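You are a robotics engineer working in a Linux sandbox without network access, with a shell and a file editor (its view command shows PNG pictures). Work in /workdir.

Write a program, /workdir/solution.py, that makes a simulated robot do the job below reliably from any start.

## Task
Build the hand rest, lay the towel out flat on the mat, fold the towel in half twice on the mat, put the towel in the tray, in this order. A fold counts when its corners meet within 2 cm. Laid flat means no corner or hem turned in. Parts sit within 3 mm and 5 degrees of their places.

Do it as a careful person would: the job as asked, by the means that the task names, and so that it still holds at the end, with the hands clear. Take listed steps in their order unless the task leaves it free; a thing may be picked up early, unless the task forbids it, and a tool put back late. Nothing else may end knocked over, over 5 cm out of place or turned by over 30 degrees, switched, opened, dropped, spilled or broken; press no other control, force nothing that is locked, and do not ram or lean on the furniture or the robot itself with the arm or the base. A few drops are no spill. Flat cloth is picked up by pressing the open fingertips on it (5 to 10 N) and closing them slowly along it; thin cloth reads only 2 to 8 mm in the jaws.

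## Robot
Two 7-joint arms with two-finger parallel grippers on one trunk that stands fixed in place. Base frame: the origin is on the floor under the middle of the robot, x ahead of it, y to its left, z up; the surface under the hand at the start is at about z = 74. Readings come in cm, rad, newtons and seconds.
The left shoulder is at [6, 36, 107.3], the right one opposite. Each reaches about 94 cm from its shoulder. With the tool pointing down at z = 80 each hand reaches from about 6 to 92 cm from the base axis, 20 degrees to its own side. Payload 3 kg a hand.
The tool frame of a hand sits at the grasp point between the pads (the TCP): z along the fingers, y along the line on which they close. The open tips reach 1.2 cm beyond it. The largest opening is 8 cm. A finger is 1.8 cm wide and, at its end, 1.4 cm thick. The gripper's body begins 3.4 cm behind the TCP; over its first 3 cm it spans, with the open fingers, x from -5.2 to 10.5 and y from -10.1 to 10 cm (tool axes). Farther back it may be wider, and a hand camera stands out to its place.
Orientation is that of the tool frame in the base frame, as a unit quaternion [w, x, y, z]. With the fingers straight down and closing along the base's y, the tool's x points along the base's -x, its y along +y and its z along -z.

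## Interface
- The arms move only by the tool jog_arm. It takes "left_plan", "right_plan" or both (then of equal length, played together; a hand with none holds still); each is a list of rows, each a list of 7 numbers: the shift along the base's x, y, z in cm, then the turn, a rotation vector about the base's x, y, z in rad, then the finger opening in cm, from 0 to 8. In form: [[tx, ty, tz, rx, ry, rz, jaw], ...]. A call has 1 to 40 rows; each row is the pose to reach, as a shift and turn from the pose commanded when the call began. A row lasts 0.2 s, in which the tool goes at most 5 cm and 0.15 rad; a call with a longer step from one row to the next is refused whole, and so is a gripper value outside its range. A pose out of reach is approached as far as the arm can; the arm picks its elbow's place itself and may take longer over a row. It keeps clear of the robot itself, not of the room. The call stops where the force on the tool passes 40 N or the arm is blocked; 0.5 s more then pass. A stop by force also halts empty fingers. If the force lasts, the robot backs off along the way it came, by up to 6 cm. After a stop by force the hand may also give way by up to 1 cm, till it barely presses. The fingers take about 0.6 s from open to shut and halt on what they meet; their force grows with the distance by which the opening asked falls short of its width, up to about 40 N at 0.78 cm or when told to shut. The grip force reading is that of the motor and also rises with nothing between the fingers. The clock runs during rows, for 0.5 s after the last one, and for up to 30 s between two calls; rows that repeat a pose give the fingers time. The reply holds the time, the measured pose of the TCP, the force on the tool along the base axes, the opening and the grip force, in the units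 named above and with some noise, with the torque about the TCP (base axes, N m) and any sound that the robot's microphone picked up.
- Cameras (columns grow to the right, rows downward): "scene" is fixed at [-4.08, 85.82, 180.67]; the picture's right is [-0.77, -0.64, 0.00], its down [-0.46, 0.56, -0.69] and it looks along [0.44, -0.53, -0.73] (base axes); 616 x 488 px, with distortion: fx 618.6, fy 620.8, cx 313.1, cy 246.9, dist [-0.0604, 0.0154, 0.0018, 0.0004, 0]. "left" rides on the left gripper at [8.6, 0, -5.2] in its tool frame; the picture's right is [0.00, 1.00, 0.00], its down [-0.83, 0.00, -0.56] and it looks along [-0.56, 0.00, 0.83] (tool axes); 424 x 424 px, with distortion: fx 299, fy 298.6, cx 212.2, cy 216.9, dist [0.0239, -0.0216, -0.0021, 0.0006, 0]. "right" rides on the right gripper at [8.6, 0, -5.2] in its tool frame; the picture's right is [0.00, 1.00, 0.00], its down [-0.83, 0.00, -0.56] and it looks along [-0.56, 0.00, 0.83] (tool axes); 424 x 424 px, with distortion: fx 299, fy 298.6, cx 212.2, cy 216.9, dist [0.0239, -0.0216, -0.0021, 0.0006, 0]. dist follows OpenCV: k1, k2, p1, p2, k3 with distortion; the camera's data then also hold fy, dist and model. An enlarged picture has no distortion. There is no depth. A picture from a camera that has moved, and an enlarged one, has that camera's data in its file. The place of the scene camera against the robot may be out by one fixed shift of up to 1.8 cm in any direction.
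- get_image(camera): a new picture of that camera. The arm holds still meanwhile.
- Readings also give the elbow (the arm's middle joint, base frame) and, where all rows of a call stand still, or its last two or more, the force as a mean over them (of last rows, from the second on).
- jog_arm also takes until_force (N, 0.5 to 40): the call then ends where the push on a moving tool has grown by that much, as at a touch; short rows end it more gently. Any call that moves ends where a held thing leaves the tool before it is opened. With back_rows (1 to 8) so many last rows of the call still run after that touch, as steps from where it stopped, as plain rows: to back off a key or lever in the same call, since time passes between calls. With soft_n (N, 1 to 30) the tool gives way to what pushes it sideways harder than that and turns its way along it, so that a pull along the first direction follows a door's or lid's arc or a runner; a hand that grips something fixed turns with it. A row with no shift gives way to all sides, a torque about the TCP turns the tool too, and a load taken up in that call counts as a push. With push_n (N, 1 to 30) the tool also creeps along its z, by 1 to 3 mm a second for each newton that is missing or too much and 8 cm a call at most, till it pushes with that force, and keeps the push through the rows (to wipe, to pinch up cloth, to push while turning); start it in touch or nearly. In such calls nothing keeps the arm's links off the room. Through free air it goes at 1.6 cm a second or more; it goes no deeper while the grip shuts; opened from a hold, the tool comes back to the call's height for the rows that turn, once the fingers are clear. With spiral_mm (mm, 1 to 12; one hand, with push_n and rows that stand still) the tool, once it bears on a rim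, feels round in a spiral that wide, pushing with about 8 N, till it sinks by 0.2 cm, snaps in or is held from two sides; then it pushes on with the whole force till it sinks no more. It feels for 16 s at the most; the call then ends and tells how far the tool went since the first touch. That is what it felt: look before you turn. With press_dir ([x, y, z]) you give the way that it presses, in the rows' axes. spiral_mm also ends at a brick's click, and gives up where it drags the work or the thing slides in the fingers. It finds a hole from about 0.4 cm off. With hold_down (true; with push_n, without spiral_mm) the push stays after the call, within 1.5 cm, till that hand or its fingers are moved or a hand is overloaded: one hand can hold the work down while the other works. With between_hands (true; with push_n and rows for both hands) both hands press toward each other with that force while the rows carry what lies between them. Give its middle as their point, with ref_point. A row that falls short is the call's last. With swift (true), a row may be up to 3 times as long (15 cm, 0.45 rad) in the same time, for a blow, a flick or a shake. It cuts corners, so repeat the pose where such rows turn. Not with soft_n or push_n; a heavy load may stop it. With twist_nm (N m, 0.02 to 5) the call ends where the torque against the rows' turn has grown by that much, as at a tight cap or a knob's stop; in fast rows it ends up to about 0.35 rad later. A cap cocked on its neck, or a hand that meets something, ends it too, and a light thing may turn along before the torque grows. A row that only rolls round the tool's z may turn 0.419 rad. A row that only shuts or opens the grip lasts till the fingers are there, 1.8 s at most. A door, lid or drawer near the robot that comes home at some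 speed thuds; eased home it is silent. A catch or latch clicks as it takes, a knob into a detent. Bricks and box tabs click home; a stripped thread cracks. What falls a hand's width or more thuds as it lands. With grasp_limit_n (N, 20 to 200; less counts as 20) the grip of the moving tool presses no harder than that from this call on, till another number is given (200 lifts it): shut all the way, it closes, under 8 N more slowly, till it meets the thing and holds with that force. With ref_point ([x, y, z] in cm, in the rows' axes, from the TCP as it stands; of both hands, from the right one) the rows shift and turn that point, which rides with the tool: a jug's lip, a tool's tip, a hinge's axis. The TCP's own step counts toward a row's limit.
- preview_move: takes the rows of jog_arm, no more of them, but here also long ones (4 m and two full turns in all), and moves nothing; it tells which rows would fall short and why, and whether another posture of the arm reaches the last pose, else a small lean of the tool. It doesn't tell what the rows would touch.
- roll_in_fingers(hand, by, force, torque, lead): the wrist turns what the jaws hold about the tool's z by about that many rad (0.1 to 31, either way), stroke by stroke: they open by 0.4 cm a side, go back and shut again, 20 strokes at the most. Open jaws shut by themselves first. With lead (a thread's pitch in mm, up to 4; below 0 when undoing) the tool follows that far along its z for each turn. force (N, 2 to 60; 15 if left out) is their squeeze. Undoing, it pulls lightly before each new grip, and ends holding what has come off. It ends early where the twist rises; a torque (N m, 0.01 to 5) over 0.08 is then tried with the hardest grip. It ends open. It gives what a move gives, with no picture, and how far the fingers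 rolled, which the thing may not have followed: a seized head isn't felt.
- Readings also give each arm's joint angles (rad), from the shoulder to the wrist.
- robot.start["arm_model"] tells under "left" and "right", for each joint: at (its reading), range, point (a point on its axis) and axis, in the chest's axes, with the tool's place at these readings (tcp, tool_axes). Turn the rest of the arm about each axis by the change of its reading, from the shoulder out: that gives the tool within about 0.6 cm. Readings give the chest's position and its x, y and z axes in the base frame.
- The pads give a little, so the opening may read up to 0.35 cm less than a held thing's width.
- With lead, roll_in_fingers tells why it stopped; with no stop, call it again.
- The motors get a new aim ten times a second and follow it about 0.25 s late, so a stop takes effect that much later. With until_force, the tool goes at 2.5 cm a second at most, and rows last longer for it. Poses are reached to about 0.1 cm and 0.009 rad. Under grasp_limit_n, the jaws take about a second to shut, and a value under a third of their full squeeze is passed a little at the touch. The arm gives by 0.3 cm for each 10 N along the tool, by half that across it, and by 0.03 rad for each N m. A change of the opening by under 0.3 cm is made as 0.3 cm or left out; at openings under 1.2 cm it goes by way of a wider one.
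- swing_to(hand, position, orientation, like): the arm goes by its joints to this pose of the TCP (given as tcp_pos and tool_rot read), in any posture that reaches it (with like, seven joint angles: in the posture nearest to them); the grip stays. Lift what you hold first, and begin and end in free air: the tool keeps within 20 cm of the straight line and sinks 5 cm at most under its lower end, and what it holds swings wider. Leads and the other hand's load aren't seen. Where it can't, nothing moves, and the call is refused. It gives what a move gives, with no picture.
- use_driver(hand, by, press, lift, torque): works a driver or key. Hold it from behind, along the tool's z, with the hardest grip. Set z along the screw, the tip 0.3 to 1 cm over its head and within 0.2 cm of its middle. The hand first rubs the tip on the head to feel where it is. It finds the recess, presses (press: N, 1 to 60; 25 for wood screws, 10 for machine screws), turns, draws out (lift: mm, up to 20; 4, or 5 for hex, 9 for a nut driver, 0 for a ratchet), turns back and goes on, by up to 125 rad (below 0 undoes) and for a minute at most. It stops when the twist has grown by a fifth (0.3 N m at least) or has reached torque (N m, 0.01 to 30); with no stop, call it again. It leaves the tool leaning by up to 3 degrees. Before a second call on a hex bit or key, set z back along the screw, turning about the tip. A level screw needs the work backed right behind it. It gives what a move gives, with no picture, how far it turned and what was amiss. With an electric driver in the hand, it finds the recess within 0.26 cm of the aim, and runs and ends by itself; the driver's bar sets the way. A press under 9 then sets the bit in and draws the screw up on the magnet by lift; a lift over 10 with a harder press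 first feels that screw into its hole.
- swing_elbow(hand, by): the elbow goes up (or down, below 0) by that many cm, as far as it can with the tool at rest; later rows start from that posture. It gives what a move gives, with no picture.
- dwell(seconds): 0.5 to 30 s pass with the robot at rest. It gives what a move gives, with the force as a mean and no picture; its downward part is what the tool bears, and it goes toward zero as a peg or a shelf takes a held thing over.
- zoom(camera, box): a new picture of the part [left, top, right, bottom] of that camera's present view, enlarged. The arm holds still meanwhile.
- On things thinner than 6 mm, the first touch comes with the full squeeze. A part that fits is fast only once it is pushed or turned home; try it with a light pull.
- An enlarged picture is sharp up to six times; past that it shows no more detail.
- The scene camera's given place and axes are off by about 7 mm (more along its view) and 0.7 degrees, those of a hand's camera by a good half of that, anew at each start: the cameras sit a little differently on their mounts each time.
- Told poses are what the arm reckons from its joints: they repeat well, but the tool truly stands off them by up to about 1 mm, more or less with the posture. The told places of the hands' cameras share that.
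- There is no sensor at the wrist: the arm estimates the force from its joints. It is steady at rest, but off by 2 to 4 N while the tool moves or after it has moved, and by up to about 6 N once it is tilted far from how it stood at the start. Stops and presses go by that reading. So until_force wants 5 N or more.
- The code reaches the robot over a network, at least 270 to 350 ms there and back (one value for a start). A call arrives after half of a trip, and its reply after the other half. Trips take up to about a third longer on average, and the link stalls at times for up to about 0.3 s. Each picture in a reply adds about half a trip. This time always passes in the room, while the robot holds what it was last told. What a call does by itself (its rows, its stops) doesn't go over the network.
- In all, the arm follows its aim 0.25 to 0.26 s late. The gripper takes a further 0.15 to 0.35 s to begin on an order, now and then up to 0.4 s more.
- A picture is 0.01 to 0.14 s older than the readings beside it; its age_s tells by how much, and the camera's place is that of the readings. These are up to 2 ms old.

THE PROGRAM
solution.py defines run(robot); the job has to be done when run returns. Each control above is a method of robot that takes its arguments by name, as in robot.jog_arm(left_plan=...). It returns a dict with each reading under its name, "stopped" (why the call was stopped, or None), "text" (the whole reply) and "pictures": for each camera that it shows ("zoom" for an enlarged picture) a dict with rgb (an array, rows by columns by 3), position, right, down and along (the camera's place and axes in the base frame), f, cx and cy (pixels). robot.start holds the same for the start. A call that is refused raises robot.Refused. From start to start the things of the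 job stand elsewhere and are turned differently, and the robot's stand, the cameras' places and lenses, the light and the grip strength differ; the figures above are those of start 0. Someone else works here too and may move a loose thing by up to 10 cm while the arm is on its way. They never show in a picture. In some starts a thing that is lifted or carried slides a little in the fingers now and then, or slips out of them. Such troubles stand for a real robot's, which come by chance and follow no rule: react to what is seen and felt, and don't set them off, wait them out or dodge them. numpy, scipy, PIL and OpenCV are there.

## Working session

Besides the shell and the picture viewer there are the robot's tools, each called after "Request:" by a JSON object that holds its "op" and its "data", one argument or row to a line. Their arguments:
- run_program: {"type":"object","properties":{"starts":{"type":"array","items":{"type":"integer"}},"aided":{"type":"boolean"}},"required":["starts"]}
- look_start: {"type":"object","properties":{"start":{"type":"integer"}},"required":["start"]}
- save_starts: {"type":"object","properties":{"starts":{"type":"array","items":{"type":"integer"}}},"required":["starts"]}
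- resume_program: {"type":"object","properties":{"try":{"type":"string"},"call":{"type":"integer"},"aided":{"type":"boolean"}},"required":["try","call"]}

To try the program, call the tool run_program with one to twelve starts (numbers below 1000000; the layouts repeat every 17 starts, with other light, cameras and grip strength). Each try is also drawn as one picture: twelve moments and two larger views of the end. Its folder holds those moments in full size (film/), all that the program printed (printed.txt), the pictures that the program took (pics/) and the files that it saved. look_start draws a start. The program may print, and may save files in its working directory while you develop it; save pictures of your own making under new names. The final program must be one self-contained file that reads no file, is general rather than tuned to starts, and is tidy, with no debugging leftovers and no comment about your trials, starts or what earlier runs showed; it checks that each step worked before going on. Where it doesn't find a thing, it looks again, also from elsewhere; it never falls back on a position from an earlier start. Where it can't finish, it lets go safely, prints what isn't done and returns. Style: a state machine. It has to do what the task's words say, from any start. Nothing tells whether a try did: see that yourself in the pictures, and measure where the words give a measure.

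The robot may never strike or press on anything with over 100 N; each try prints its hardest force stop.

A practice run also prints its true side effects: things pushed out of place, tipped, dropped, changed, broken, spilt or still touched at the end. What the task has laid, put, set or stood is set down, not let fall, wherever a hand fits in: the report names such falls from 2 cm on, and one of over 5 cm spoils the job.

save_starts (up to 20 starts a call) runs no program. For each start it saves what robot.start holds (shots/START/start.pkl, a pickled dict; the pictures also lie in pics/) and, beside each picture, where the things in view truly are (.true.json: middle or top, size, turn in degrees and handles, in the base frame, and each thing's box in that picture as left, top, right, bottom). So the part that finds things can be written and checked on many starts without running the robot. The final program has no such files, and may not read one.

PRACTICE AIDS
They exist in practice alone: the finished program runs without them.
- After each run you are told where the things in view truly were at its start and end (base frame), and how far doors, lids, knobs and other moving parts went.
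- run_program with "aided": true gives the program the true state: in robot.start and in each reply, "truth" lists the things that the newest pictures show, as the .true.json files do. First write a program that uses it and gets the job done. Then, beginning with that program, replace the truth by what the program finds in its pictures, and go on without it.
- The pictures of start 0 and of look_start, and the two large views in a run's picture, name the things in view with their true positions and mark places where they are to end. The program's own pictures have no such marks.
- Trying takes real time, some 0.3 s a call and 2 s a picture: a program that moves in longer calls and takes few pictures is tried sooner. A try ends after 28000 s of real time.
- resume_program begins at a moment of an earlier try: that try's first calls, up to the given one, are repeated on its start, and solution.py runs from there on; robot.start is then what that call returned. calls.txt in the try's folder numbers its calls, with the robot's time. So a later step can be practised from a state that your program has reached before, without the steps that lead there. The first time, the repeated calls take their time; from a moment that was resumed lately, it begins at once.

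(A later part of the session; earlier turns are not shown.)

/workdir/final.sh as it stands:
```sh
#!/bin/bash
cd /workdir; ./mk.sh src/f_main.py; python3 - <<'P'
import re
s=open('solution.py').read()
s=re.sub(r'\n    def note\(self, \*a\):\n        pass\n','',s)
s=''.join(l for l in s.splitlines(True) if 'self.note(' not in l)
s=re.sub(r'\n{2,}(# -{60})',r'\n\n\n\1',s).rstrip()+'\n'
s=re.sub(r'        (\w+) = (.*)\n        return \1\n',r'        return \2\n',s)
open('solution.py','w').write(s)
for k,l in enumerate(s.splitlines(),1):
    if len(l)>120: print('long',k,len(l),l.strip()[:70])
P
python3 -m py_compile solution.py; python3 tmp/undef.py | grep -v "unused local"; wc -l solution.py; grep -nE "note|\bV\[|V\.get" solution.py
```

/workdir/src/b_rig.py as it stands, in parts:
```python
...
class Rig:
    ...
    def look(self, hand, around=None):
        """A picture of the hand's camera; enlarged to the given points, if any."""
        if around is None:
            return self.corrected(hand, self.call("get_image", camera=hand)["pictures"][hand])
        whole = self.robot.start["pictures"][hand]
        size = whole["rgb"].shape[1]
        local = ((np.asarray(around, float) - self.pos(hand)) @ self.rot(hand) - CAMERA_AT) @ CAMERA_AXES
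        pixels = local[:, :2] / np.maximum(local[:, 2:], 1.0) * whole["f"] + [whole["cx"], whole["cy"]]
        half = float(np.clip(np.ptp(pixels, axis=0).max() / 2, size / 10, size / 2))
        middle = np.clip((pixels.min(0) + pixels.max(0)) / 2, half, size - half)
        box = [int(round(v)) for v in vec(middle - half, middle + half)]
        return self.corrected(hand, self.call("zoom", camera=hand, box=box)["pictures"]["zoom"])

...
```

```bash
cd /workdir && sed -n 860,1300p solution.py
```

```text
        rig, side = self.rig, SIDE[hand]
        self.make_way(hand)
        rig.mount[hand], rig.cast[hand] = np.zeros(6), USUAL_CAST
        views = [rig.look_at(hand, self.on_mat(-2, 3 * side), 44)]
        guesses = search(views, MAT, Grid(self.mat[:2] - 40, self.mat[:2] + 40, 1.0))
        if not guesses:
            raise Setback("the mat is not to be seen")
        self.mat = vec(guesses[0][:3], wrap(guesses[0][3], math.pi / 2))
        rig.cast[hand] += np.median(views[0].chroma[views[0].mask("salmon") > 0], 0) - COLOURS["salmon"]
        views[0].sort(rig.cast[hand])
        for x, y, far, yaw, tilt in ((0, 0, 42, 0.9, 0.3), (-12, 10, 22, 0.6, 0.6), (-12, -8, 22, -1.4, 0.6),
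                                     (0, 0, 42, -1.9, 0.3)):
            views.append(rig.look_at(hand, self.on_mat(x, y * side), far, yaw * side, tilt))
        rig.mount[hand], self.mat, miss = calibrate(views, self.mat)
        if miss > 0.1:
            raise Setback("the pictures of the mat disagree")
        self.mat_measured = True


# ---------------------------------------------------------------- the hand rest

# The heights over a part's bottom at which it can be held, the best first.
GRASP_HEIGHTS = {LEG: (4.0,), FALLEN_LEG: (1.5, 2.0), CRADLE: (2.0, 3.0), CUSHION: (2.4, 3.2)}
CRUISE = TABLE + 17
SURVEY = ((0, 4, 0.0, 0.3), (-6, 30, 1.1, 0.55), (16, 32, 0.3, 0.45), (14, 30, -1.5, 0.55), (-7, 30, -1.5, 0.55))


def sits_at(kind, pose, seat):
    """Whether both ends of a part are down in its place."""
    ends = box((-kind.length / 2, kind.length / 2), (0,), (0,))
    seat = vec(seat[:3], pose[3] + wrap(seat[3] - pose[3], math.pi))
    off = place(ends, pose) - place(ends, seat)
    return np.abs(off[:, :2]).max() < 0.45 and np.abs(off[:, 2]).max() < 0.5


class Builder:
    """The states that put the hand rest together, with the left hand."""

    hand = "left"

    def __init__(self, bench):
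        self.bench, self.rig = bench, bench.rig
        self.foot = None
        self.parts = []
        self.capped = False
        self.framed = False
        self.held = None
        self.pitch = 0.0
        self.setbacks = 0

    # ---- what is where

    def obstacles(self, but=None):
        return np.vstack([top_points(kind, pose) for kind, pose in self.parts if pose is not but])

    def begin(self):
        self.bench.spot_mat()
        self.bench.calibrate(self.hand)
        return self.survey

    def survey(self):
        """Finds every part anew, and so sees what the last step did and which comes next."""
        rig, bench = self.rig, self.bench
        bench.make_way(self.hand)
        rig.rise(self.hand, CRUISE + 5)
        shift = (self.setbacks + 1) % 3 - 1
        views = [rig.look_at(self.hand, bench.on_mat(x + 3 * shift, y - 4 * shift), 38, yaw - 0.2 * shift, tilt)
                 for x, y, yaw, tilt in SURVEY]
        grid = Grid(bench.mat[:2] + (-20, -22), bench.mat[:2] + (34, 46), 0.4)

        def found(kind, *seats, hints=()):
            pose = find(views, kind, grid, [TABLE] + [TABLE + seat[2] for seat in seats], hints)
            if pose is None:
                raise Setback(f"the {kind.name} is not to be seen")
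            return bench.resting(pose)

        cushion = found(CUSHION, CUSHION_SEAT)
        self.framed = self.framed or self.capped and find(views, FRAME, grid, least=0.7) is not None
        cradle = None if self.framed else found(CRADLE, CRADLE_SEAT)
        top = cushion if self.framed else cradle
        raised = top[2] > TABLE + 5
        foot = found(FRAME if self.framed or raised else FOOT, hints=[vec(top[:2], TABLE, top[3])] * int(raised))
        self.foot = vec(foot[:2], TABLE, wrap(foot[3] + math.pi / 2, math.pi) - math.pi / 2)
        self.framed = self.framed or sits_at(CRADLE, cradle, compose(self.foot, CRADLE_SEAT))
        self.parts = [(FRAME if self.framed or raised else FOOT, self.foot), (CUSHION, cushion)]
        if self.framed:
            if sits_at(CUSHION, cushion, compose(self.foot, CUSHION_SEAT)):
                return None
            return partial(self.set_cushion if self.staged(cushion) else self.stage, CUSHION, cushion)
        self.parts.append((CRADLE, cradle))
        legs = [] if raised else find_legs(views, grid)[:2]
        fallen = None if raised or len(legs) == 2 else find_fallen_leg(views, grid, legs)
        self.parts += [(LEG, leg) for leg in legs] + [(FALLEN_LEG, fallen)] * (fallen is not None)
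        return self.choose(cushion, cradle, legs, fallen)

    def staged(self, pose):
        return pose[1] < self.bench.mat[1] + 7 and pose[2] < TABLE + 0.8 and abs(pose[4]) < 0.05

    def choose(self, cushion, cradle, legs, fallen):
        """The long parts go onto the mat first: beside the foot, the hand could not get at them later."""
        waiting = [(kind, pose) for kind, pose in ((CUSHION, cushion), (CRADLE, cradle)) if not self.staged(pose)]
        if waiting and fallen is None:
            return partial(self.stage, *max(waiting, key=lambda part: part[1][2] - 0.2 * part[1][1]))
        seats = [compose(self.foot, seat) for seat in LEG_SEATS]
        loose = [leg for leg in legs if all(dist(leg[:3], seat[:3]) > 0.7 for seat in seats)]
        free = [k for k in (0, 1) if all(dist(leg[:3], seats[k][:3]) > 0.7 for leg in legs)]
        if not free:
            return partial(self.set_cradle, CRADLE, cradle)
        if fallen is not None and (not loose or fallen[2] > TABLE + 0.6 or waiting):
            return partial(self.raise_leg, FALLEN_LEG, fallen)
        if not loose:
            raise Setback("a leg is not to be seen")
        leg = min(loose, key=lambda pose: dist(pose[:2], self.foot[:2]))
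        peg = max(free, key=lambda k: min((dist(seats[k][:2], p[:2]) for p in loose if p is not leg), default=0))
        return partial(self.set_leg, leg, LEG_SEATS[peg])

    def measure(self, kind, pose):
        """Looks at a thing from close by; a setback if it is no longer there."""
        rig, hand = self.rig, self.hand
        rig.rise(hand, CRUISE)
        middle = pose[:3] + UP * min(kind.height, 3.0)
        around = place(box((-kind.length / 2 - 2, kind.length / 2 + 2), (-kind.width / 2 - 2, kind.width / 2 + 2),
                           (0, kind.height + 1)), pose)
        if kind is LEG:
            views, free = [rig.look_at(hand, middle, 22, yaw, 0.7, around) for yaw in (0.5, -1.0)], range(3)
        elif kind is FALLEN_LEG:
            views, free = [rig.look_at(hand, middle, 22, yaw, 0.5, around) for yaw in (0.8, -0.5, -1.8)], range(5)
        else:
            yaw = -2.0 if self.staged(vec(pose, 0)) else 0.0
            views, free = [rig.look_at(hand, middle, 26, yaw, 0.0, around)], (0, 1, 3)
        guesses = [pose] + [compose(pose, vec(-0.8, 0, 0, math.pi))] * (kind is FALLEN_LEG)
        found, support = max((fit(views, kind, guess, free) for guess in guesses), key=lambda f: f[1])
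        if support < (0.35 if kind is FALLEN_LEG else 0.55):
            raise Setback(f"the {kind.name} is not where it was")
        return self.bench.resting(found)

    # ---- handling

    def grasp_for(self, kind, pose, obstacles):
        """The hand's pose and opening for a part: as central, deep and wide as the things around it allow."""
        if kind is LEG:
            yaws = np.arange(-1.5, 0.8, 0.25)
            outward = bearing(pose[:3] - SHOULDER[self.hand])
            ways = [(0.0, yaw) for yaw in yaws if not self.pitch or abs(yaw - outward) < 0.55]
        else:
            shifts = (-0.4, -1.6, 0.8) if kind is FALLEN_LEG else (0, -1.5, 1.5, -3, 3, -5, 5)
            ways = [(shift, wrap(pose[3] + 0.85, math.pi) - 0.85) for shift in shifts]

        options = []
        for (shift, yaw), height, left, right in product(ways, GRASP_HEIGHTS[kind], (0.9, 0.3), (0.9, 0.3)):
            grasp = vec(place(vec(shift, 0, height), pose) + vec(across(heading(yaw)), 0) * (left - right) / 2, yaw)
            opening = kind.width + left + right
            room = min(hand_clearance(grasp, opening, obstacles), 0.6)
            options.append((0.25 * abs(shift) + 0.3 * abs(yaw) + height - left - right - 5 * room, grasp, opening))
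        return min(options, key=lambda option: option[0])[1:]

    def shut_on(self, kind):
        opening = self.rig.jaw[self.hand]
        self.rig.grip(self.hand, 0.0)
        if not kind.width - 0.7 < self.rig.width(self.hand) < kind.width + 0.3:
            self.rig.grip(self.hand, opening)
            raise Setback(f"the {kind.name} is not between the fingers")

    def take(self, kind, seen):
        """Picks a loose part up; a leg close to the shoulder with the wrist leaning away from it."""
        rig, hand = self.rig, self.hand
        pose = self.measure(kind, seen)
        self.pitch = -0.45 if kind is LEG and dist(pose[:2], SHOULDER[hand][:2]) < 32 else 0.0
        grasp, opening = self.grasp_for(kind, pose, self.obstacles(seen))
        rig.go(hand, vec(grasp[:2], max(CRUISE - 3, grasp[2] + 7)), tool_rot(grasp[3], self.pitch), opening)
        rig.settle(hand, grasp[:3] + 4.5 * UP, tool_rot(grasp[3], self.pitch))
        again, support = fit([rig.look(hand)], kind, pose)
        if support < 0.25 or abs(place(again[:3], invert(grasp))[1]) > (opening - kind.width) / 2:
            raise Setback(f"the {kind.name} has been moved")
        if rig.follow({hand: [(grasp[:3],)]}, 0.5, until_force=8):
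            if kind is not FALLEN_LEG or rig.pos(hand)[2] > grasp[2] + 1.2:
                raise Setback(f"the fingers met something on the way to the {kind.name}")
            rig.go(hand, rig.pos(hand) + 0.3 * UP)
        self.shut_on(kind)
        grip = compose(invert(rig.pose(hand)), pose)
        facing = math.pi * round(grip[3] / math.pi) if kind is FALLEN_LEG else 0.0
        self.held = kind, vec(0 if kind is LEG else grip[0], 0, grip[2], facing)
        self.parts = [part for part in self.parts if part[1] is not seen]

    def carry(self, target, above):
        """Takes the held part to so far above a pose, low but clear of all on the way; returns the hand's goal."""
        rig, hand = self.rig, self.hand
        kind, grip = self.held
        start, goal, obstacles = rig.pose(hand), compose(target, invert(grip)), self.obstacles()
        goal[3] = split_rot(hand, tool_rot(goal[3]))[0]
        count = 2 + int(max(dist(start[:2], goal[:2]), 12 * abs(goal[3] - start[3])) / 1.5)
        way = np.linspace(start, goal, count)
        for pose in way:
            local = np.abs(place(obstacles, invert(compose(pose, grip))))
            near = (local[:, 0] < kind.length / 2 + 1.0) & (local[:, 1] < kind.width / 2 + 1.0)
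            pose[2] = max(MAT_TOP + 0.4, obstacles[near, 2].max(initial=0) + 0.7) - grip[2]
            while hand_clearance(pose, kind.width, obstacles) < 0.5:
                pose[2] += 0.5
        way[0, 2], way[-1, 2] = max(way[0, 2], start[2] + 0.4), goal[2] + above
        levels = np.maximum(way[1:, 2], way[:-1, 2])
        poses = groupby((x, y, z, yaw) for k, z in enumerate(levels) for x, y, _, yaw in way[k:k + 2])
        rig.travel(2.0, **{hand: [(vec(pose[:3]), tool_rot(pose[3], self.pitch)) for pose, _ in poses]})
        if rig.width(hand) < kind.width - 0.8:
            raise Setback(f"the {kind.name} has slipped out")
        return goal

    def release(self):
        self.rig.grip(self.hand, self.held[0].width + 1.4)
        self.held = None
        self.rig.go(self.hand, self.rig.pos(self.hand) + UP * 6, step=2.0)

    def free_spot(self, spots, length, width):
        """Of the given poses, the first around which so much room is free, or else the roomiest."""
        obstacles = self.obstacles()

        def room(spot):
            return min((np.abs(place(obstacles, invert(spot))[:, :2]) - (length / 2, width / 2)).max(1).min(), 4.0)

        return max(spots, key=room)

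    def put_aside(self):
        """Sets the held part down where there is room."""
        kind, on_mat = self.held[0], self.bench.on_mat
        if kind in (LEG, FALLEN_LEG):
            spots = [vec(on_mat(x, y), 0) for x in (-7, -2, -11) for y in (26, 20, 32, 14)]
            spot = self.free_spot(spots, 20, 16)
        else:
            spots = [vec(on_mat(x, y), -math.pi / 2) for y in (-2, -6, 2) for x in (4, -7, 9, -12)]
            spot = self.free_spot(spots, kind.length, kind.width)
        goal = self.carry(spot, 0.8)
        self.rig.lower(self.hand, goal[2] - 1.5)
        self.release()

    def seat(self, kind, target, depth):
        """Lowers the held part into its place, feeling for it if it stands on a rim."""
        rig, hand = self.rig, self.hand
        goal = self.carry(target, depth + 1.0)
        rig.settle(hand, goal[:3] + (depth + 0.8) * UP, tool_rot(goal[3], self.pitch))
        touched = rig.lower(hand, goal[2] - 0.8, 7.0)
        if touched and rig.pos(hand)[2] > goal[2] + depth * 0.45:
            rig.jog({hand: [np.zeros(7)] * 3}, push_n=10, spiral_mm=4, press_dir=[0, 0, -1])
        if not touched or abs(rig.pos(hand)[2] - goal[2]) > depth * 0.5:
            raise Setback(f"the {kind.name} does not go into its place")

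    # ---- the steps

    def stage(self, kind, pose):
        self.take(kind, pose)
        self.put_aside()
        return self.survey

    def set_leg(self, leg, seat):
        foot = self.measure(FOOT, self.foot)
        self.take(LEG, leg)
        self.seat(LEG, vec(compose(foot, seat)[:3], 0), 1.4)
        self.release()
        return self.survey

    def set_cradle(self, kind, pose):
        """Puts the cradle on the pins, and slides the frame away from the mat, where the hands need room."""
        rig, hand = self.rig, self.hand
        foot = self.measure(FOOT, self.foot)[:4]
        self.take(kind, pose)
        self.seat(kind, compose(foot, CRADLE_SEAT), 1.2)
        self.capped = True
        aside = vec(self.bench.on_mat(9, 38, TABLE + 0.1), -2.9)
        way = [compose(pose, compose(invert(foot), rig.pose(hand))) for pose in np.linspace(foot, aside, 21)[1:]]
        rig.travel(1.0, **{hand: [(pose[:3], tool_rot(pose[3])) for pose in way]})
        self.release()
        return self.survey

    def set_cushion(self, kind, pose):
        foot = self.measure(FRAME, self.foot)
        self.take(kind, pose)
        self.seat(kind, compose(foot, CUSHION_SEAT), 0.8)
        self.release()
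        return self.survey

    def raise_leg(self, kind, seen):
        """Stands a fallen leg up. It first has to lie in the open, with its pin away from the robot."""
        rig, hand = self.rig, self.hand
        room = np.abs(place(self.obstacles(seen), invert(seen[:4]))[:, :2] - (2, 0)) - (10, 11)
        if abs(wrap(seen[3])) > 0.5 or seen[2] > TABLE + 0.6 or room.max(1).min() < 0:
            return self.stage(kind, seen)
        pose = self.measure(kind, seen)
        if abs(wrap(pose[3])) > 0.6:
            return self.stage(kind, seen)
        lean, up = 0.87, 3.3
        lying, upright = tool_rot(pose[3], -lean), tool_rot(pose[3], math.pi / 2 - lean)
        grasp = place(vec(up - 2.9, 0, 1.6), pose[:4])
        rig.travel(3.0, **{hand: [(grasp + 10 * UP, lying, 4.8), (grasp + 2 * UP,)]})
        if rig.follow({hand: [(grasp,)]}, 0.4, until_force=8):
            rig.go(hand, rig.pos(hand) + 0.3 * UP)
        self.shut_on(kind)
        rig.travel(2.0, **{hand: [(grasp + 3.5 * UP,), (grasp + 4.5 * UP, upright)]})
        rig.lower(hand, pose[2] + up - 0.8)
        rig.travel(**{hand: [(None, None, 3.0), (None, None, 3.4), (None, None, 5.5), (None,), (None,)]})
        rig.go(hand, rig.pos(hand) - 8 * upright[:, 2], step=2.0)
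        self.bench.park(hand)
        rig.unwind(hand)
        return self.survey

    def recover(self):
        """Sets down what the hand holds and clears the view for a new survey."""
        rig, hand = self.rig, self.hand
        self.setbacks += 1
        if self.held and rig.width(hand) > self.held[0].width - 0.8:
            rig.go(hand, rig.pos(hand) + UP * 2, step=1.0)
            self.put_aside()
        self.held = None
        self.bench.park(hand)
        rig.unwind(hand)
        return self.survey if self.bench.mat_measured else self.begin


# ---------------------------------------------------------------- the towel

@dataclass(frozen=True)
class Pinch:
    """A way to pinch cloth up: the outer finger sweeps the edge towards the inner one, which stays put."""
    opening: float
    outside: float
    dip: float
    force: float
    bulk: float
    least: float


ONE_LAYER = Pinch(opening=3.4, outside=0.3, dip=0.4, force=7, bulk=0.6, least=0.12)
FURTHER_IN = Pinch(opening=4.0, outside=-1.2, dip=0.0, force=8, bulk=0.6, least=0.12)
TOP_LAYER = Pinch(opening=3.4, outside=-1.8, dip=0.0, force=6, bulk=0.6, least=0.12)
PEEL = Pinch(opening=3.4, outside=-3.0, dip=0.0, force=6, bulk=0.6, least=0.12)
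TWO_LAYERS = Pinch(opening=4.5, outside=0.4, dip=0.9, force=7, bulk=1.6, least=0.52)
PACKET = Pinch(opening=4.3, outside=0.5, dip=1.6, force=6, bulk=2.5, least=0.6)
BUNCH = Pinch(opening=5.0, outside=2.5, dip=0.0, force=7, bulk=5.0, least=0.12)
# A fold's arc: the share of the way, the height as a share of the way's length, and the hand's lean.
ARC = ((0.04, 0.075, 0), (0.2, 0.265, 0), (0.4, 0.42, 0.1), (0.55, 0.435, 0.2), (0.8, 0.245, 0.4),
       (0.95, 0.075, 0.5), (1, 0, 0.5))
# The second fold takes the inner layer round a shorter bend than the outer one, so the first fold leaves its left
# corner this far ahead and inward of the one below, and its right corner as far the other way.
STAGGER = np.array([0.4, -0.6])
# How far apart the corners may be seen to lie, with room for what is hidden, and how high four flat layers may pile.
MEET = 1.6
PILE = 3.5


def wrist_margin(hand, xy, yaw):
    """How much further the wrist could turn either way, with the upright tool at that place and yaw."""
    return 2.6 - abs(wrap(yaw - bearing(xy[:2] - SHOULDER[hand][:2]) + 0.8 * SIDE[hand]))


def triangulate(corners):
    """The tip of a corner seen from two places, with its height."""
    def tips(z):
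        return np.array([c.view.on_plane(c.view.project(at_height(c.tip, MAT_TOP + LAYER)), z) for c in corners])

    heights = np.arange(MAT_TOP + LAYER, TABLE + 6, 0.1)
    return tips(min(heights, key=lambda z: dist(*tips(z)) ** 2 + 0.02 * (z - heights[0]) ** 2))[-1]


class Folder:
    """The states that spread the towel, fold it and put it in the tray."""

    def __init__(self, bench):
        self.bench, self.rig = bench, bench.rig
        self.tray = None
        self.towel = None
        self.holding = {}
        self.lowest = {}
        self.reached = self.begin
        self.retries = 0
        self.misses = 0
        self.lifts = 0
        self.lays = 0
        self.points = 0

    # ---- what is where

    def obstacles(self):
        """Points of the leaflet behind the mat and of the tray's rim."""
        leaflet = place(box((20,), np.arange(-24, 30), np.arange(0, 27)), self.bench.mat)
        leaflet[:, 0] += 0.55 * (leaflet[:, 2] - TABLE)
        edge = np.linspace(-TRAY.length / 2, TRAY.length / 2, 21)
        rim = np.vstack([box(edge, edge[::20], (TRAY.height,)), box(edge[::20], edge, (TRAY.height,))])
        return np.vstack([leaflet, place(rim, self.tray)])

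    def look_down(self, hand, xy, height=41):
        """A picture from over a place, or from as near to that as the arm comes."""
        self.rig.rise(hand, CRUISE + 5)
        eye = vec(min(xy[0], self.bench.mat[0] + 6), xy[1], TABLE + height)
        self.rig.go(hand, *camera_pose(eye, 0.0, 0.1 + math.atan2(xy[0] - eye[0], height)), 8.0)
        return self.rig.look(hand)

    def find_tray(self):
        self.bench.make_way("right")
        grid = Grid(self.bench.mat[:2] + (-30, -60), self.bench.mat[:2] + (30, 10), 0.5)
        views = []
        for x, y in ((-7, -31), (-3, -22), (-10, -38)):
            views.append(self.look_down("right", self.bench.on_mat(x, y), 36))
            pose = find(views, TRAY, grid, hints=[self.tray] * (self.tray is not None))
            if pose is not None:
                pose = fit(views, TRAY, vec(pose[:2], TABLE, pose[3]))[0]
                self.tray = vec(pose[:3], wrap(pose[3], math.pi / 2))
                return
        raise Setback("the tray is not to be seen")

    def overview(self, hand):
        """The towel's outline, looked for where it last was and then all over the table."""
        self.bench.make_way(hand)
        spots = [self.towel] + [self.bench.on_mat(x, y) for x, y in ((0, 0), (12, -30), (0, 22), (-8, -28))]
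        for spot in spots:
            try:
                outline = Outline(self.look_down(hand, spot), spot, 40)
            except Setback:
                continue
            if dist(outline.middle, spot[:2]) > 7 or outline.hidden.any():
                outline = Outline(self.look_down(hand, outline.middle, 43), outline.middle, 40)
            if outline.hidden.any():
                self.bench.park(hand)
                outline = Outline(self.look_down(hand, outline.middle, 45), outline.middle, 40)
            self.towel = outline.middle
            return outline
        raise Setback("the towel is not to be seen")

    # ---- handling

    def aim(self, hand, edge, inward, pinch, swings=(0.0,)):
        """The cost, closing direction and yaw of the best way for a hand to pinch an edge; None if there is none."""
        options, obstacles = [], self.obstacles()
        for swing, face in product(swings, (1, -1)):
            along = heading(bearing(inward) + swing)
            yaw = bearing(along) + face * SIDE[hand] * math.pi / 2
            pose = vec(edge[:2] + along * (pinch.opening / 2 - pinch.outside), MAT_TOP + 1.4, yaw)
            margin = wrist_margin(hand, pose, yaw)
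            if margin > 0.05 and STRETCH[0] - 0.5 < stretch(hand, pose[:3], tool_rot(yaw)) < STRETCH[1] - 0.5:
                if hand_clearance(pose, pinch.opening, obstacles) > 0.4:
                    options.append((abs(swing) + 0.9 * (face < 0) + max(0.0, 0.3 - margin), along, yaw))
        return min(options, key=lambda option: option[0], default=None)

    def aim_at(self, hand, corner, pinch=ONE_LAYER):
        return self.aim(hand, corner.tip, corner.inward, pinch, (0.0, -0.35, 0.35, -0.7, 0.7))
```

```bash
cd /workdir && sed -n 1300,1745p solution.py
```

```text
        return self.aim(hand, corner.tip, corner.inward, pinch, (0.0, -0.35, 0.35, -0.7, 0.7))

    def pinch(self, hand, edge, inward, yaw, pinch):
        """Presses the open fingertips on the cloth and closes them slowly along it; returns whether it is held."""
        rig, inward3 = self.rig, vec(inward, 0)
        inner = vec(edge[:2], MAT_TOP + pinch.dip) + inward3 * (pinch.opening - pinch.outside)

        def pose(opening):
            opening = max(opening, pinch.bulk)
            roll = leaning(-inward, min(0.3, math.asin(pinch.dip / (opening + 1.4))))
            return inner + roll @ (UP * TIP - inward3 * opening / 2), roll @ tool_rot(yaw)

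        pos, rot = pose(pinch.opening)
        raised = max(edge[2] - MAT_TOP, 0.4)
        rig.rise(hand, pos[2] + raised + 8)
        rig.travel(3.0, **{hand: [(pos + UP * (raised + 8), rot, pinch.opening), (pos + UP * (raised + 3),)]})
        if dist(rig.pos(hand)[:2], pos[:2]) > 0.5:
            raise Setback(f"the {hand} arm falls short")
        if not rig.follow({hand: [(pos - 2 * UP, rot)]}, 0.4, until_force=6):
            raise Setback("the fingers found nothing to press on")
        for _ in range(5):
            opening = min(rig.width(hand), pinch.opening)
            pos, rot = pose(opening)
            steps = [opening] * 3 + list(np.arange(opening - 0.35, 1.19, -0.35)) + [0.0] * 3
            rows = [vec(pose(step)[0] - pos, rotvec(pose(step)[1] @ rot.T), step) for step in steps]
            if not rig.jog({hand: rows}, push_n=pinch.force, press_dir=[0, 0, -1]):
                break
        self.holding[hand] = bearing(inward) - yaw
        rig.grip(hand, 0.0)
        if rig.squeeze(hand) < 15 and rig.width(hand) > 0.12:
            rig.tighten(hand)
        rig.follow({hand: [(rig.pos(hand) + UP * 1.5 + inward3 * 0.2,)]}, 1.0)
        if rig.width(hand) < pinch.least:
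            self.let_go([hand])
        return hand in self.holding

    def pinch_corner(self, hand, corner, pinches=(ONE_LAYER, FURTHER_IN)):
        """Looks at a corner from close by and pinches it, in one way after another till it is held."""
        rig = self.rig
        _, inward, yaw = self.aim_at(hand, corner) or self.aim_at(hand, corner, pinches[0])
        for pinch in pinches:
            rig.rise(hand, CRUISE)
            rig.go(hand, vec(corner.tip + inward, CRUISE), tool_rot(yaw), pinch.opening)
            again = Outline(rig.look(hand), corner.tip, 9).tip_near(corner)
            if again is None:
                raise Setback("the corner is not where it was")
            tip = triangulate([corner, again]) if pinch is pinches[0] else vec(again.tip, MAT_TOP + LAYER)
            if self.pinch(hand, tip, inward, yaw, pinch):
                return
        raise Setback("the pinch did not take the corner")

    def pinch_edge(self, hand, edge, inward, yaw, pinch):
        if not self.pinch(hand, edge, inward, yaw, pinch):
            raise Setback("the pinch did not take the edge")

    def carry(self, step, **ways):
        """Moves hands that hold the towel."""
        stopped = self.rig.follow(ways, step)
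        if stopped or any(self.rig.width(hand) < 0.08 for hand in self.holding):
            raise Setback(stopped or "the towel has slipped out")

    def let_go(self, hands=HANDS, opening=4.0, away=(0, 0)):
        """Opens the fingers slowly, so that the pinched edge springs back, and lifts them off."""
        rig, ways = self.rig, {}
        for hand in [hand for hand in hands if hand in self.holding]:
            pos = rig.pos(hand)
            jaws = np.linspace(max(1.2, rig.width(hand) + 0.4), opening, 4)
            ways[hand] = [(None, None, jaw) for jaw in (*jaws, opening)]
            ways[hand] += [(pos + vec(away, 2),), (pos + vec(away, 12),)]
            del self.holding[hand]
        if ways:
            rig.travel(3.0, **ways)

    def facing(self, hand, xy, inward):
        """The yaw at which the pinched cloth leaves the hand in a direction, as it did when it lay."""
        yaw = bearing(inward) - self.holding[hand]
        return split_rot(hand, tool_rot(yaw if wrist_margin(hand, xy, yaw) > 0.25 else yaw + math.pi))[0]

    def arrive(self, state):
        """Notes the state from which to go on after a setback."""
        if state != self.reached:
            self.reached, self.retries = state, 0

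    # ---- spreading

    def begin(self):
        """Readies the right hand's camera, which does most of the looking from here on."""
        self.bench.calibrate("right")
        self.find_tray()
        self.towel = self.bench.on_mat(16, -28)
        return self.look_over

    def look_over(self):
        """Sees how the towel lies, and chooses what brings it nearer to lying flat."""
        self.arrive(self.look_over)
        outline = self.overview("right")
        if lies_flat(outline) and self.well_placed(outline):
            self.lifts = self.lays = 0
            return partial(self.fold_once, outline)
        pair = self.best_pair(outline)
        if pair:
            return partial(self.take_pair, *pair)
        return partial(self.lift, outline, lambda corner: corner.doubt * (outline.span(corner.tip) < 36))

    def unfold(self):
        """Takes the top layer of a badly folded towel by its corner, to spread it anew."""
        self.arrive(self.look_over)
        outline = self.overview("right")
        return partial(self.lift, outline, lambda corner: dist(corner.tip, outline.quad()[3].tip), peel=True)

    def well_placed(self, outline):
        """Whether the towel lies wholly on the mat, and far enough from the leaflet for the hands."""
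        tips = place(at_height([c.tip for c in outline.quad()], TABLE), invert(self.bench.mat))
        return np.all(np.abs(tips[:, :2]) < (MAT.length / 2, MAT.width / 2)) and tips[:, 0].max() < 15.3

    def best_pair(self, outline):
        """The left and right corner that most likely end one edge of the towel, if the hands can take them."""
        nearly_open = outline.area > 0.72 * TOWEL ** 2
        if self.lays >= (5 if nearly_open else 2):
            return None
        corners = outline.quad() if nearly_open else [c for c in outline.corners if c.doubt < 1.3]
        options = []
        for left, right in product(corners, repeat=2):
            gap = left.tip - right.tip
            if 24 < np.linalg.norm(gap) < 31 and abs(wrap(bearing(gap) - math.pi / 2)) < 1.1:
                aims = self.aim_at("left", left), self.aim_at("right", right)
                if None not in aims:
                    cost = min(left.doubt, 3) + min(right.doubt, 3) + 0.3 * (aims[0][0] + aims[1][0])
                    cost += 0.3 * min(outline.stray(left.tip, right.tip), 4) + 0.3 * abs(np.linalg.norm(gap) - TOWEL)
                    options.append((cost, left, right))
        cost, *pair = min(options, key=lambda option: option[0], default=(math.inf,))
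        return pair if cost < (7.0 if nearly_open else 3.5) else None

    def lift(self, outline, doubt, peel=False):
        """Pinches the likeliest corner with the nearer hand, or else the middle of the heap."""
        self.lifts, self.lays, options = self.lifts + 1, 0, []
        pinches = (PEEL, FURTHER_IN) if peel or self.lifts % 3 == 0 else (ONE_LAYER, FURTHER_IN)
        for hand, corner in product(HANDS, outline.corners):
            aim = self.aim_at(hand, corner, pinches[0])
            if aim and SIDE[hand] * (corner.tip[1] - self.bench.mat[1]) > -18:
                cost = doubt(corner) + 0.2 * aim[0] + dist(corner.tip, SHOULDER[hand][:2]) / 100
                options.append((cost, hand, corner))
        options.sort(key=lambda option: option[0])
        self.misses += 1
        if options and self.misses % 3:
            _, hand, corner = options[0]
            self.bench.make_way(hand)
            self.pinch_corner(hand, corner, pinches)
        else:
            hand = min(HANDS, key=lambda h: dist(outline.middle, SHOULDER[h][:2]))
            spots = [p + (outline.middle - p) * share for p in outline.points[::15] for share in (0.3, 0.6, 1.0)]
            aims = [(spot, self.aim(hand, spot, vec(0, 1), BUNCH, (0.0, -0.8, 0.8, 1.6))) for spot in spots]
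            spot, aim = max((a for a in aims if a[1]), key=lambda a: outline.depth(a[0]), default=(None, None))
            if aim is None:
                raise Setback("the towel is out of reach")
            self.bench.make_way(hand)
            self.pinch_edge(hand, vec(spot, TABLE + 7), *aim[1:], BUNCH)
        return partial(self.trail, hand)

    def trail(self, hand):
        """Lets the towel hang from one hand and draws it down across the mat, which lays its farthest corner bare."""
        rig, side, on_mat = self.rig, SIDE[hand], self.bench.on_mat
        top, pos = TABLE + 44, rig.pos(hand)
        start, end = on_mat(9, -16 * side, top), on_mat(-8, 22 * side, TABLE + 6.5)
        lane = unit((end - start)[:2])
        rot = leaning(lane, 0.4) @ tool_rot(self.facing(hand, end, -lane))
        over = vec(min(pos[0], start[0]), pos[1], top)
        self.carry(3.0, **{hand: [(vec(pos[:2], max(pos[2], CRUISE + 4)),), (over, rot), (start,)]})
        self.towel = on_mat(0, 0)
        self.carry(2.0, **{hand: [(start,)] * 4 + [(start + vec(lane * 8, -5),), (end,)]})
        self.misses = 0
        return partial(self.regrasp, hand)

    def from_held(self, hand):
        """The outline of the towel while a hand holds it, and its corners that may be next to the held one."""
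        free, held = OTHER[hand], self.rig.pos(hand)[:2]
        outline = Outline(self.look_down(free, self.bench.on_mat(0, -3 * SIDE[hand]), 43), self.towel, 40)
        return outline, [c for c in outline.corners if 24.5 < dist(c.tip, held) < 30.5
                         and SIDE[hand] * (held - c.tip)[1] > 6 and self.aim_at(free, c)]

    def regrasp(self, hand):
        """With a corner in hand, takes a second one; with any other point, changes to a corner."""
        free, held = OTHER[hand], self.rig.pos(hand)[:2]
        outline, neighbours = self.from_held(hand)
        tail = outline.farthest(np.linalg.norm(outline.points - held, axis=1))
        if dist(tail.tip, held) < 33 or not self.aim_at(free, tail):
            self.bench.park(free)
            self.carry(2.0, **{hand: [(vec(held, TABLE + 5), tool_rot(self.rig.yaw(hand)))]})
            self.let_go()
            return partial(self.lift, self.overview(free), lambda c: 0.4 * min(c.doubt, 3) - 0.3 * dist(c.tip, held))
        if neighbours and neighbours[0].doubt < 1.0:
            self.pinch_corner(free, neighbours[0])
            return partial(self.lay_out, neighbours[0].inward)
        self.pinch_corner(free, tail)
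        return partial(self.lay_triangle, free)

    def lay_triangle(self, keeper):
        """Hangs the towel by two opposite corners and lays it down doubled, the other two corners at its point."""
        on_mat = self.bench.on_mat
        half = self.hang(on_mat(10, 2, TABLE + 27), 19.3, 0)
        path = ((10, 23), (5, 19), (-8, 5), (-11, 4))
        self.carry(2.0, **{h: [(on_mat(x, 2 + SIDE[h] * half, TABLE + z),) for x, z in path] for h in HANDS})
        self.towel = on_mat(-3, 2)
        self.let_go([OTHER[keeper]])
        return partial(self.take_point, keeper)

    def take_point(self, hand):
        """Pinches the upper of the two corners at the triangle's point."""
        free, held, ahead = OTHER[hand], self.rig.pos(hand)[:2], heading(self.bench.mat[3])
        outline, neighbours = self.from_held(hand)
        point = max(neighbours, key=lambda c: c.tip @ ahead - 1.5 * c.doubt, default=None)
        if point is None or (point.tip - held) @ ahead < 10:
            point = outline.farthest(outline.points @ ahead)
        if not (22 < dist(point.tip, held) < 31 and (point.tip - held) @ ahead > 10 and self.aim_at(free, point)):
            self.bench.park(free)
            return partial(self.trail, hand)
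        self.points += 1
        self.pinch_corner(free, point, (TOP_LAYER, ONE_LAYER) if self.points % 2 else (ONE_LAYER, TOP_LAYER))
        if self.rig.width(free) > 0.68:
            self.let_go([free])
            self.pinch_corner(free, point, [TOP_LAYER])
        return partial(self.lay_out, point.inward)

    def take_pair(self, left, right):
        """Takes both ends of an edge."""
        self.bench.make_way("left")
        self.pinch_corner("left", left)
        self.pinch_corner("right", right)
        return partial(self.lay_out, left.inward + right.inward)

    def hang(self, middle, half, way):
        """Lifts the towel and draws it taut between the hands, to half each side of a point or as far as it gives."""
        rig = self.rig
        gap = (rig.pos("left") - rig.pos("right"))[:2]
        start = (rig.pos("left") + rig.pos("right"))[:2] / 2
        slack = min(np.linalg.norm(gap) / 2, half - 0.8)
        path = np.linspace(vec(start, CRUISE - 5), vec(0.7 * middle[:2] + 0.3 * start, middle[2] + 2), 9)
        angles = np.linspace(bearing(gap), math.pi / 2, 9)
        ways = {}
        for hand, side in SIDE.items():
            last = self.facing(hand, self.bench.on_mat(0, half * side), vec(-way, -side))
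            yaws = np.linspace(rig.yaw(hand), last, 9)
            ways[hand] = [(at + side * slack * vec(heading(angle), 0), tool_rot(yaw))
                          for at, angle, yaw in zip(path, angles, yaws)] + [(middle + vec(0, side * slack, 0),)]
        self.carry(3.0, **ways)
        taut = rig.follow({h: [(middle + vec(0, SIDE[h] * half, 0),)] for h in HANDS}, 0.3, until_force=6)
        return dist(rig.pos("left"), rig.pos("right")) / 2 - (0.4 if taut else 0.0)

    def lay_out(self, inward):
        """Hangs the towel by one edge and draws it onto the mat, the same face up as before."""
        rig, on_mat = self.rig, self.bench.on_mat
        self.lays += 1
        way = np.sign(across((rig.pos("left") - rig.pos("right"))[:2]) @ inward)
        half = self.hang(on_mat(-1.2 - 17.5 * way, 0.8, TABLE + 32), 13.3, way)
        path = [(-1.2 + x * way, TABLE + z) for x, z in ((-17.5, 30), (-11, 26), (9, 5), (13.2, 3.5))]
        self.carry(2.0, **{h: [(on_mat(x, 0.8 + SIDE[h] * half, z),) for x, z in path] for h in HANDS})
        self.towel = on_mat(-1, 0)
        self.let_go()
        return self.look_over

    # ---- folding

    def fold_over(self, goals, along):
        """Takes the pinched edge in an arc to where it is to lie, and lets go."""
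        ways = {}
        for hand, goal in goals.items():
            start, yaw = self.rig.pos(hand), self.rig.yaw(hand)
            ways[hand] = [(start + (goal - start) * share + UP * height * dist(start, goal),
                           leaning(along, lean) @ tool_rot(yaw)) for share, height, lean in ARC]
        self.carry(2.0, **ways)
        self.let_go(HANDS, 3.5, 2 * along)

    def stack(self, outline, side, floor):
        """Looks straight down on the layers at the folded towel's near left or near right corner."""
        near_right, far_right, far_left, near_left = (corner.tip for corner in outline.quad())
        ahead = unit(far_right - near_right + across(far_right - far_left))
        axes, corner = np.array([ahead, -SIDE[side] * across(ahead)]), near_left if side == "left" else near_right
        middle = vec(corner + vec(6, 6) @ axes, floor + 1.5)
        self.rig.rise("right", CRUISE)
        self.rig.go("right", jaw=8.0)
        view = self.rig.look_at("right", vec(corner + vec(2, 2) @ axes, middle[2]), 30,
                                around=middle + box((-11, 11), (-11, 11), (0,)))
        return Stack(Outline(view, middle, 11, floor + 1.2), axes)

    def piled(self, stack, floor):
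        """How high the corners are piled, seen from the side of the fold. A hem rolled up inside adds to it."""
        foot = vec(stack.top + 0.8 * stack.axes[0], floor)
        view = self.rig.look_at("right", foot + 2 * UP, 26, bearing(-stack.axes[1]), 0.85)
        return 0.1 * np.nansum(view.sample(foot + np.arange(0, 7, 0.1)[:, None] * UP, "purple"))

    def nudge(self, point, shift):
        """Draws the top layer along under the closed fingertips."""
        rig = self.rig
        rig.travel(3.0, right=[(vec(point, TABLE + 10), tool_rot(), 0.0), (vec(point, TABLE + 5),)])
        if not rig.lower("right", MAT_TOP):
            raise Setback("the fingers found nothing to press on")
        start = rig.pos("right") + 0.12 * UP
        end = start + vec(shift, 0)
        rig.travel(0.5, right=[(start,), (start,), (end,), (end,), (end + UP,)])

    def align(self, outline, side, offset):
        """Nudges the top corner to its place over the lowest one; returns the stack if its corners then meet."""
        for tries in range(3):
            stack = self.stack(outline, side, MAT_TOP)
            way = self.lowest[side] + offset @ stack.axes - stack.top
            if tries == 2 or not 0.5 < np.linalg.norm(way) < 4:
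                break
            self.nudge(stack.top + vec(3, 3.5) @ stack.axes, way)
        return stack if stack.spread(self.lowest[side]) < MEET + 0.3 * np.linalg.norm(offset) else None

    def fold_once(self, outline):
        """Lays the far edge on the near one, with both hands."""
        near_right, far_right, far_left, near_left = (corner.tip for corner in outline.quad())
        hem = unit(far_left - far_right)
        along, goals = across(hem), {}
        self.bench.make_way("left")
        for hand, far, near in (("left", far_left, near_left), ("right", far_right, near_right)):
            inset = -SIDE[hand] * 2.4 * hem
            yaw = bearing(along) + SIDE[hand] * math.pi / 2
            self.pinch_edge(hand, vec(far + inset, MAT_TOP), along, yaw, ONE_LAYER)
            goals[hand] = vec(near + inset - 2.4 * along + 0.8 * STAGGER @ [-SIDE[hand] * along, -hem], MAT_TOP + 3.1)
            self.lowest[hand] = near - 0.2 * along
        self.fold_over(goals, along)
        self.towel = (3 * (near_left + near_right) + far_left + far_right) / 8
        return self.check_once

    def check_once(self):
        """Both pairs of corners have to meet."""
        self.arrive(self.check_once)
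        outline = self.overview("right")
        if has_sides(outline, 14.8, 30.1) and all(self.align(outline, side, SIDE[side] * STAGGER) for side in HANDS):
            return self.fold_twice
        return self.unfold

    def fold_twice(self):
        """Lays the right end on the left one, so that the fold faces the tray."""
        near_right, far_right, far_left, near_left = (corner.tip for corner in self.overview("right").quad())
        left, right = (near_left + far_left) / 2, (near_right + far_right) / 2
        along = unit(left - right)
        self.pinch_edge("right", vec(right, MAT_TOP + LAYER), along, bearing(along) - math.pi / 2, TWO_LAYERS)
        self.fold_over({"right": vec(left - 3.3 * along + 0.5 * across(along), MAT_TOP + 4.4)}, along)
        self.towel = (3 * left + right) / 4
        return self.check_twice

    def check_twice(self):
        """All four corners have to meet, with nothing rolled up between the layers."""
        self.arrive(self.check_twice)
        outline = self.overview("right")
        if not has_sides(outline, 15.2, 15.2):
            return self.check_once
        stack = self.align(outline, "left", vec(0, -0.15))
        return self.stow if stack and self.piled(stack, MAT_TOP) < PILE else self.unfold

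    def stow(self):
        """Takes the folded towel by its fold, which leaves the corners alone, and draws it over the tray's rim."""
        rig, hand = self.rig, "right"
        self.find_tray()
        near, far = (corner.tip for corner in self.overview(hand).quad()[:2])
        aim = self.aim(hand, (near + far) / 2, across(unit(far - near)), PACKET)
        if aim is None:
            raise Setback("the folded towel is out of reach")
        _, inward, yaw = aim
        self.pinch_edge(hand, vec((near + far) / 2, MAT_TOP + 4 * LAYER), inward, yaw, PACKET)
        self.arrive(self.check_stowed)
        swing = wrap(self.tray[3] - bearing(inward), math.pi / 2)
        back, floor = vec(heading(bearing(inward) + swing), 0), vec(self.tray[:2], TRAY_FLOOR)
        way = [(floor + x * back + z * UP, tool_rot(yaw + swing)) for x, z in ((13, 6), (-4.2, 6), (-5, 3.2))]
        self.carry(1.5, **{hand: [(vec(rig.pos(hand)[:2], TRAY_FLOOR + 6),)] + way})
        self.towel = self.tray[:2]
        self.let_go(HANDS, 4.5)
        return self.check_stowed

    def check_stowed(self):
        """The towel has to lie within the tray's rim, with its corners still together."""
        self.find_tray()
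        outline = self.overview("right")
        off = self.tray[:2] - outline.middle
        reach = np.abs(place(at_height(outline.points, TABLE), invert(self.tray))[:, :2]).max()
        if not has_sides(outline, 15.2, 15.2):
            return self.unfold
        if np.linalg.norm(off) > 7:
            return self.stow
        if reach > TRAY.width / 2:
            self.nudge(outline.middle, off)
            raise Setback("the towel lay on the tray's rim")
        stack = self.stack(outline, "left", TRAY_FLOOR)
        return None if stack.spread() < MEET and self.piled(stack, TRAY_FLOOR) < PILE else self.unfold

    def recover(self):
        """Lays down what the hands hold, clears the view and goes back to the last check."""
        rig = self.rig
        self.retries += 1
        held = [hand for hand in self.holding if rig.width(hand) > 0.08]
        if held and rig.pos(held[0])[2] > TABLE + 8:
            middle = np.mean([rig.pos(hand) for hand in self.holding], 0)
            shift = self.bench.on_mat(-4, 0, TABLE + 8) - middle
            rig.follow({hand: [(rig.pos(hand) + shift, tool_rot(rig.yaw(hand)))] for hand in self.holding}, 2.0)
            self.towel = self.bench.on_mat(0, 0)
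        self.let_go()
        for hand in HANDS:
            self.bench.park(hand)
        return self.unfold if self.retries > 3 and self.steps_done() else self.reached

    def steps_done(self):
        """How many of the towel's steps have passed their checks."""
        return {self.check_once: 1, self.check_twice: 2, self.check_stowed: 3}.get(self.reached, 0)


# ---------------------------------------------------------------- the whole job

STEPS = ("build the hand rest", "lay the towel out flat", "fold it once", "fold it again", "put it in the tray")
# Besides a setback, what a picture that makes no sense may raise while it is measured.
MISHAPS = (Setback, ArithmeticError, LookupError, ValueError)


def work(job, state, limit):
    """Runs a job through so many states at the most; returns whether it is done. If not, the job lets go."""
    for _ in range(limit):
        try:
            state = state()
        except MISHAPS as mishap:
            print(f"Looking again: {mishap}")
            state = job.recover
        if state is None:
            return True
    with suppress(*MISHAPS):
        job.recover()
    return False


def run(robot):
    bench = Bench(robot)
    builder, folder = Builder(bench), Folder(bench)
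    if not work(builder, builder.begin, 80):
        undone = STEPS
    elif not work(folder, folder.begin, 200):
        undone = STEPS[1 + folder.steps_done():]
    else:
        undone = () if work(builder, builder.survey, 30) else STEPS[:1]
    for hand in HANDS if bench.mat_measured else ():
        with suppress(Setback):
            bench.park(hand)
    print(f"Not done: {', '.join(undone)}." if undone else "The job is done.")
```

```bash
cd /workdir && grep -n "box = \[int" -A1 src/b_rig.py && sed -i 's/        box = \[int(round(v)) for v in vec(middle - half, middle + half)\]/        part = [int(round(v)) for v in vec(middle - half, middle + half)]/; s/camera=hand, box=box)/camera=hand, box=part)/' src/b_rig.py && ./final.sh; grep -n "box=part" -B1 solution.py; cp solution.py final_v1.py; mkdir -p src_ctx7; cp src/* src_ctx7/
```

```text
191:        box = [int(round(v)) for v in vec(middle - half, middle + half)]
192-        return self.corrected(hand, self.call("zoom", camera=hand, box=box)["pictures"]["zoom"])
unused globals {'run'}
unused methods set()
1742 solution.py
795-        part = [int(round(v)) for v in vec(middle - half, middle + half)]
796:        return self.corrected(hand, self.call("zoom", camera=hand, box=part)["pictures"]["zoom"])
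```

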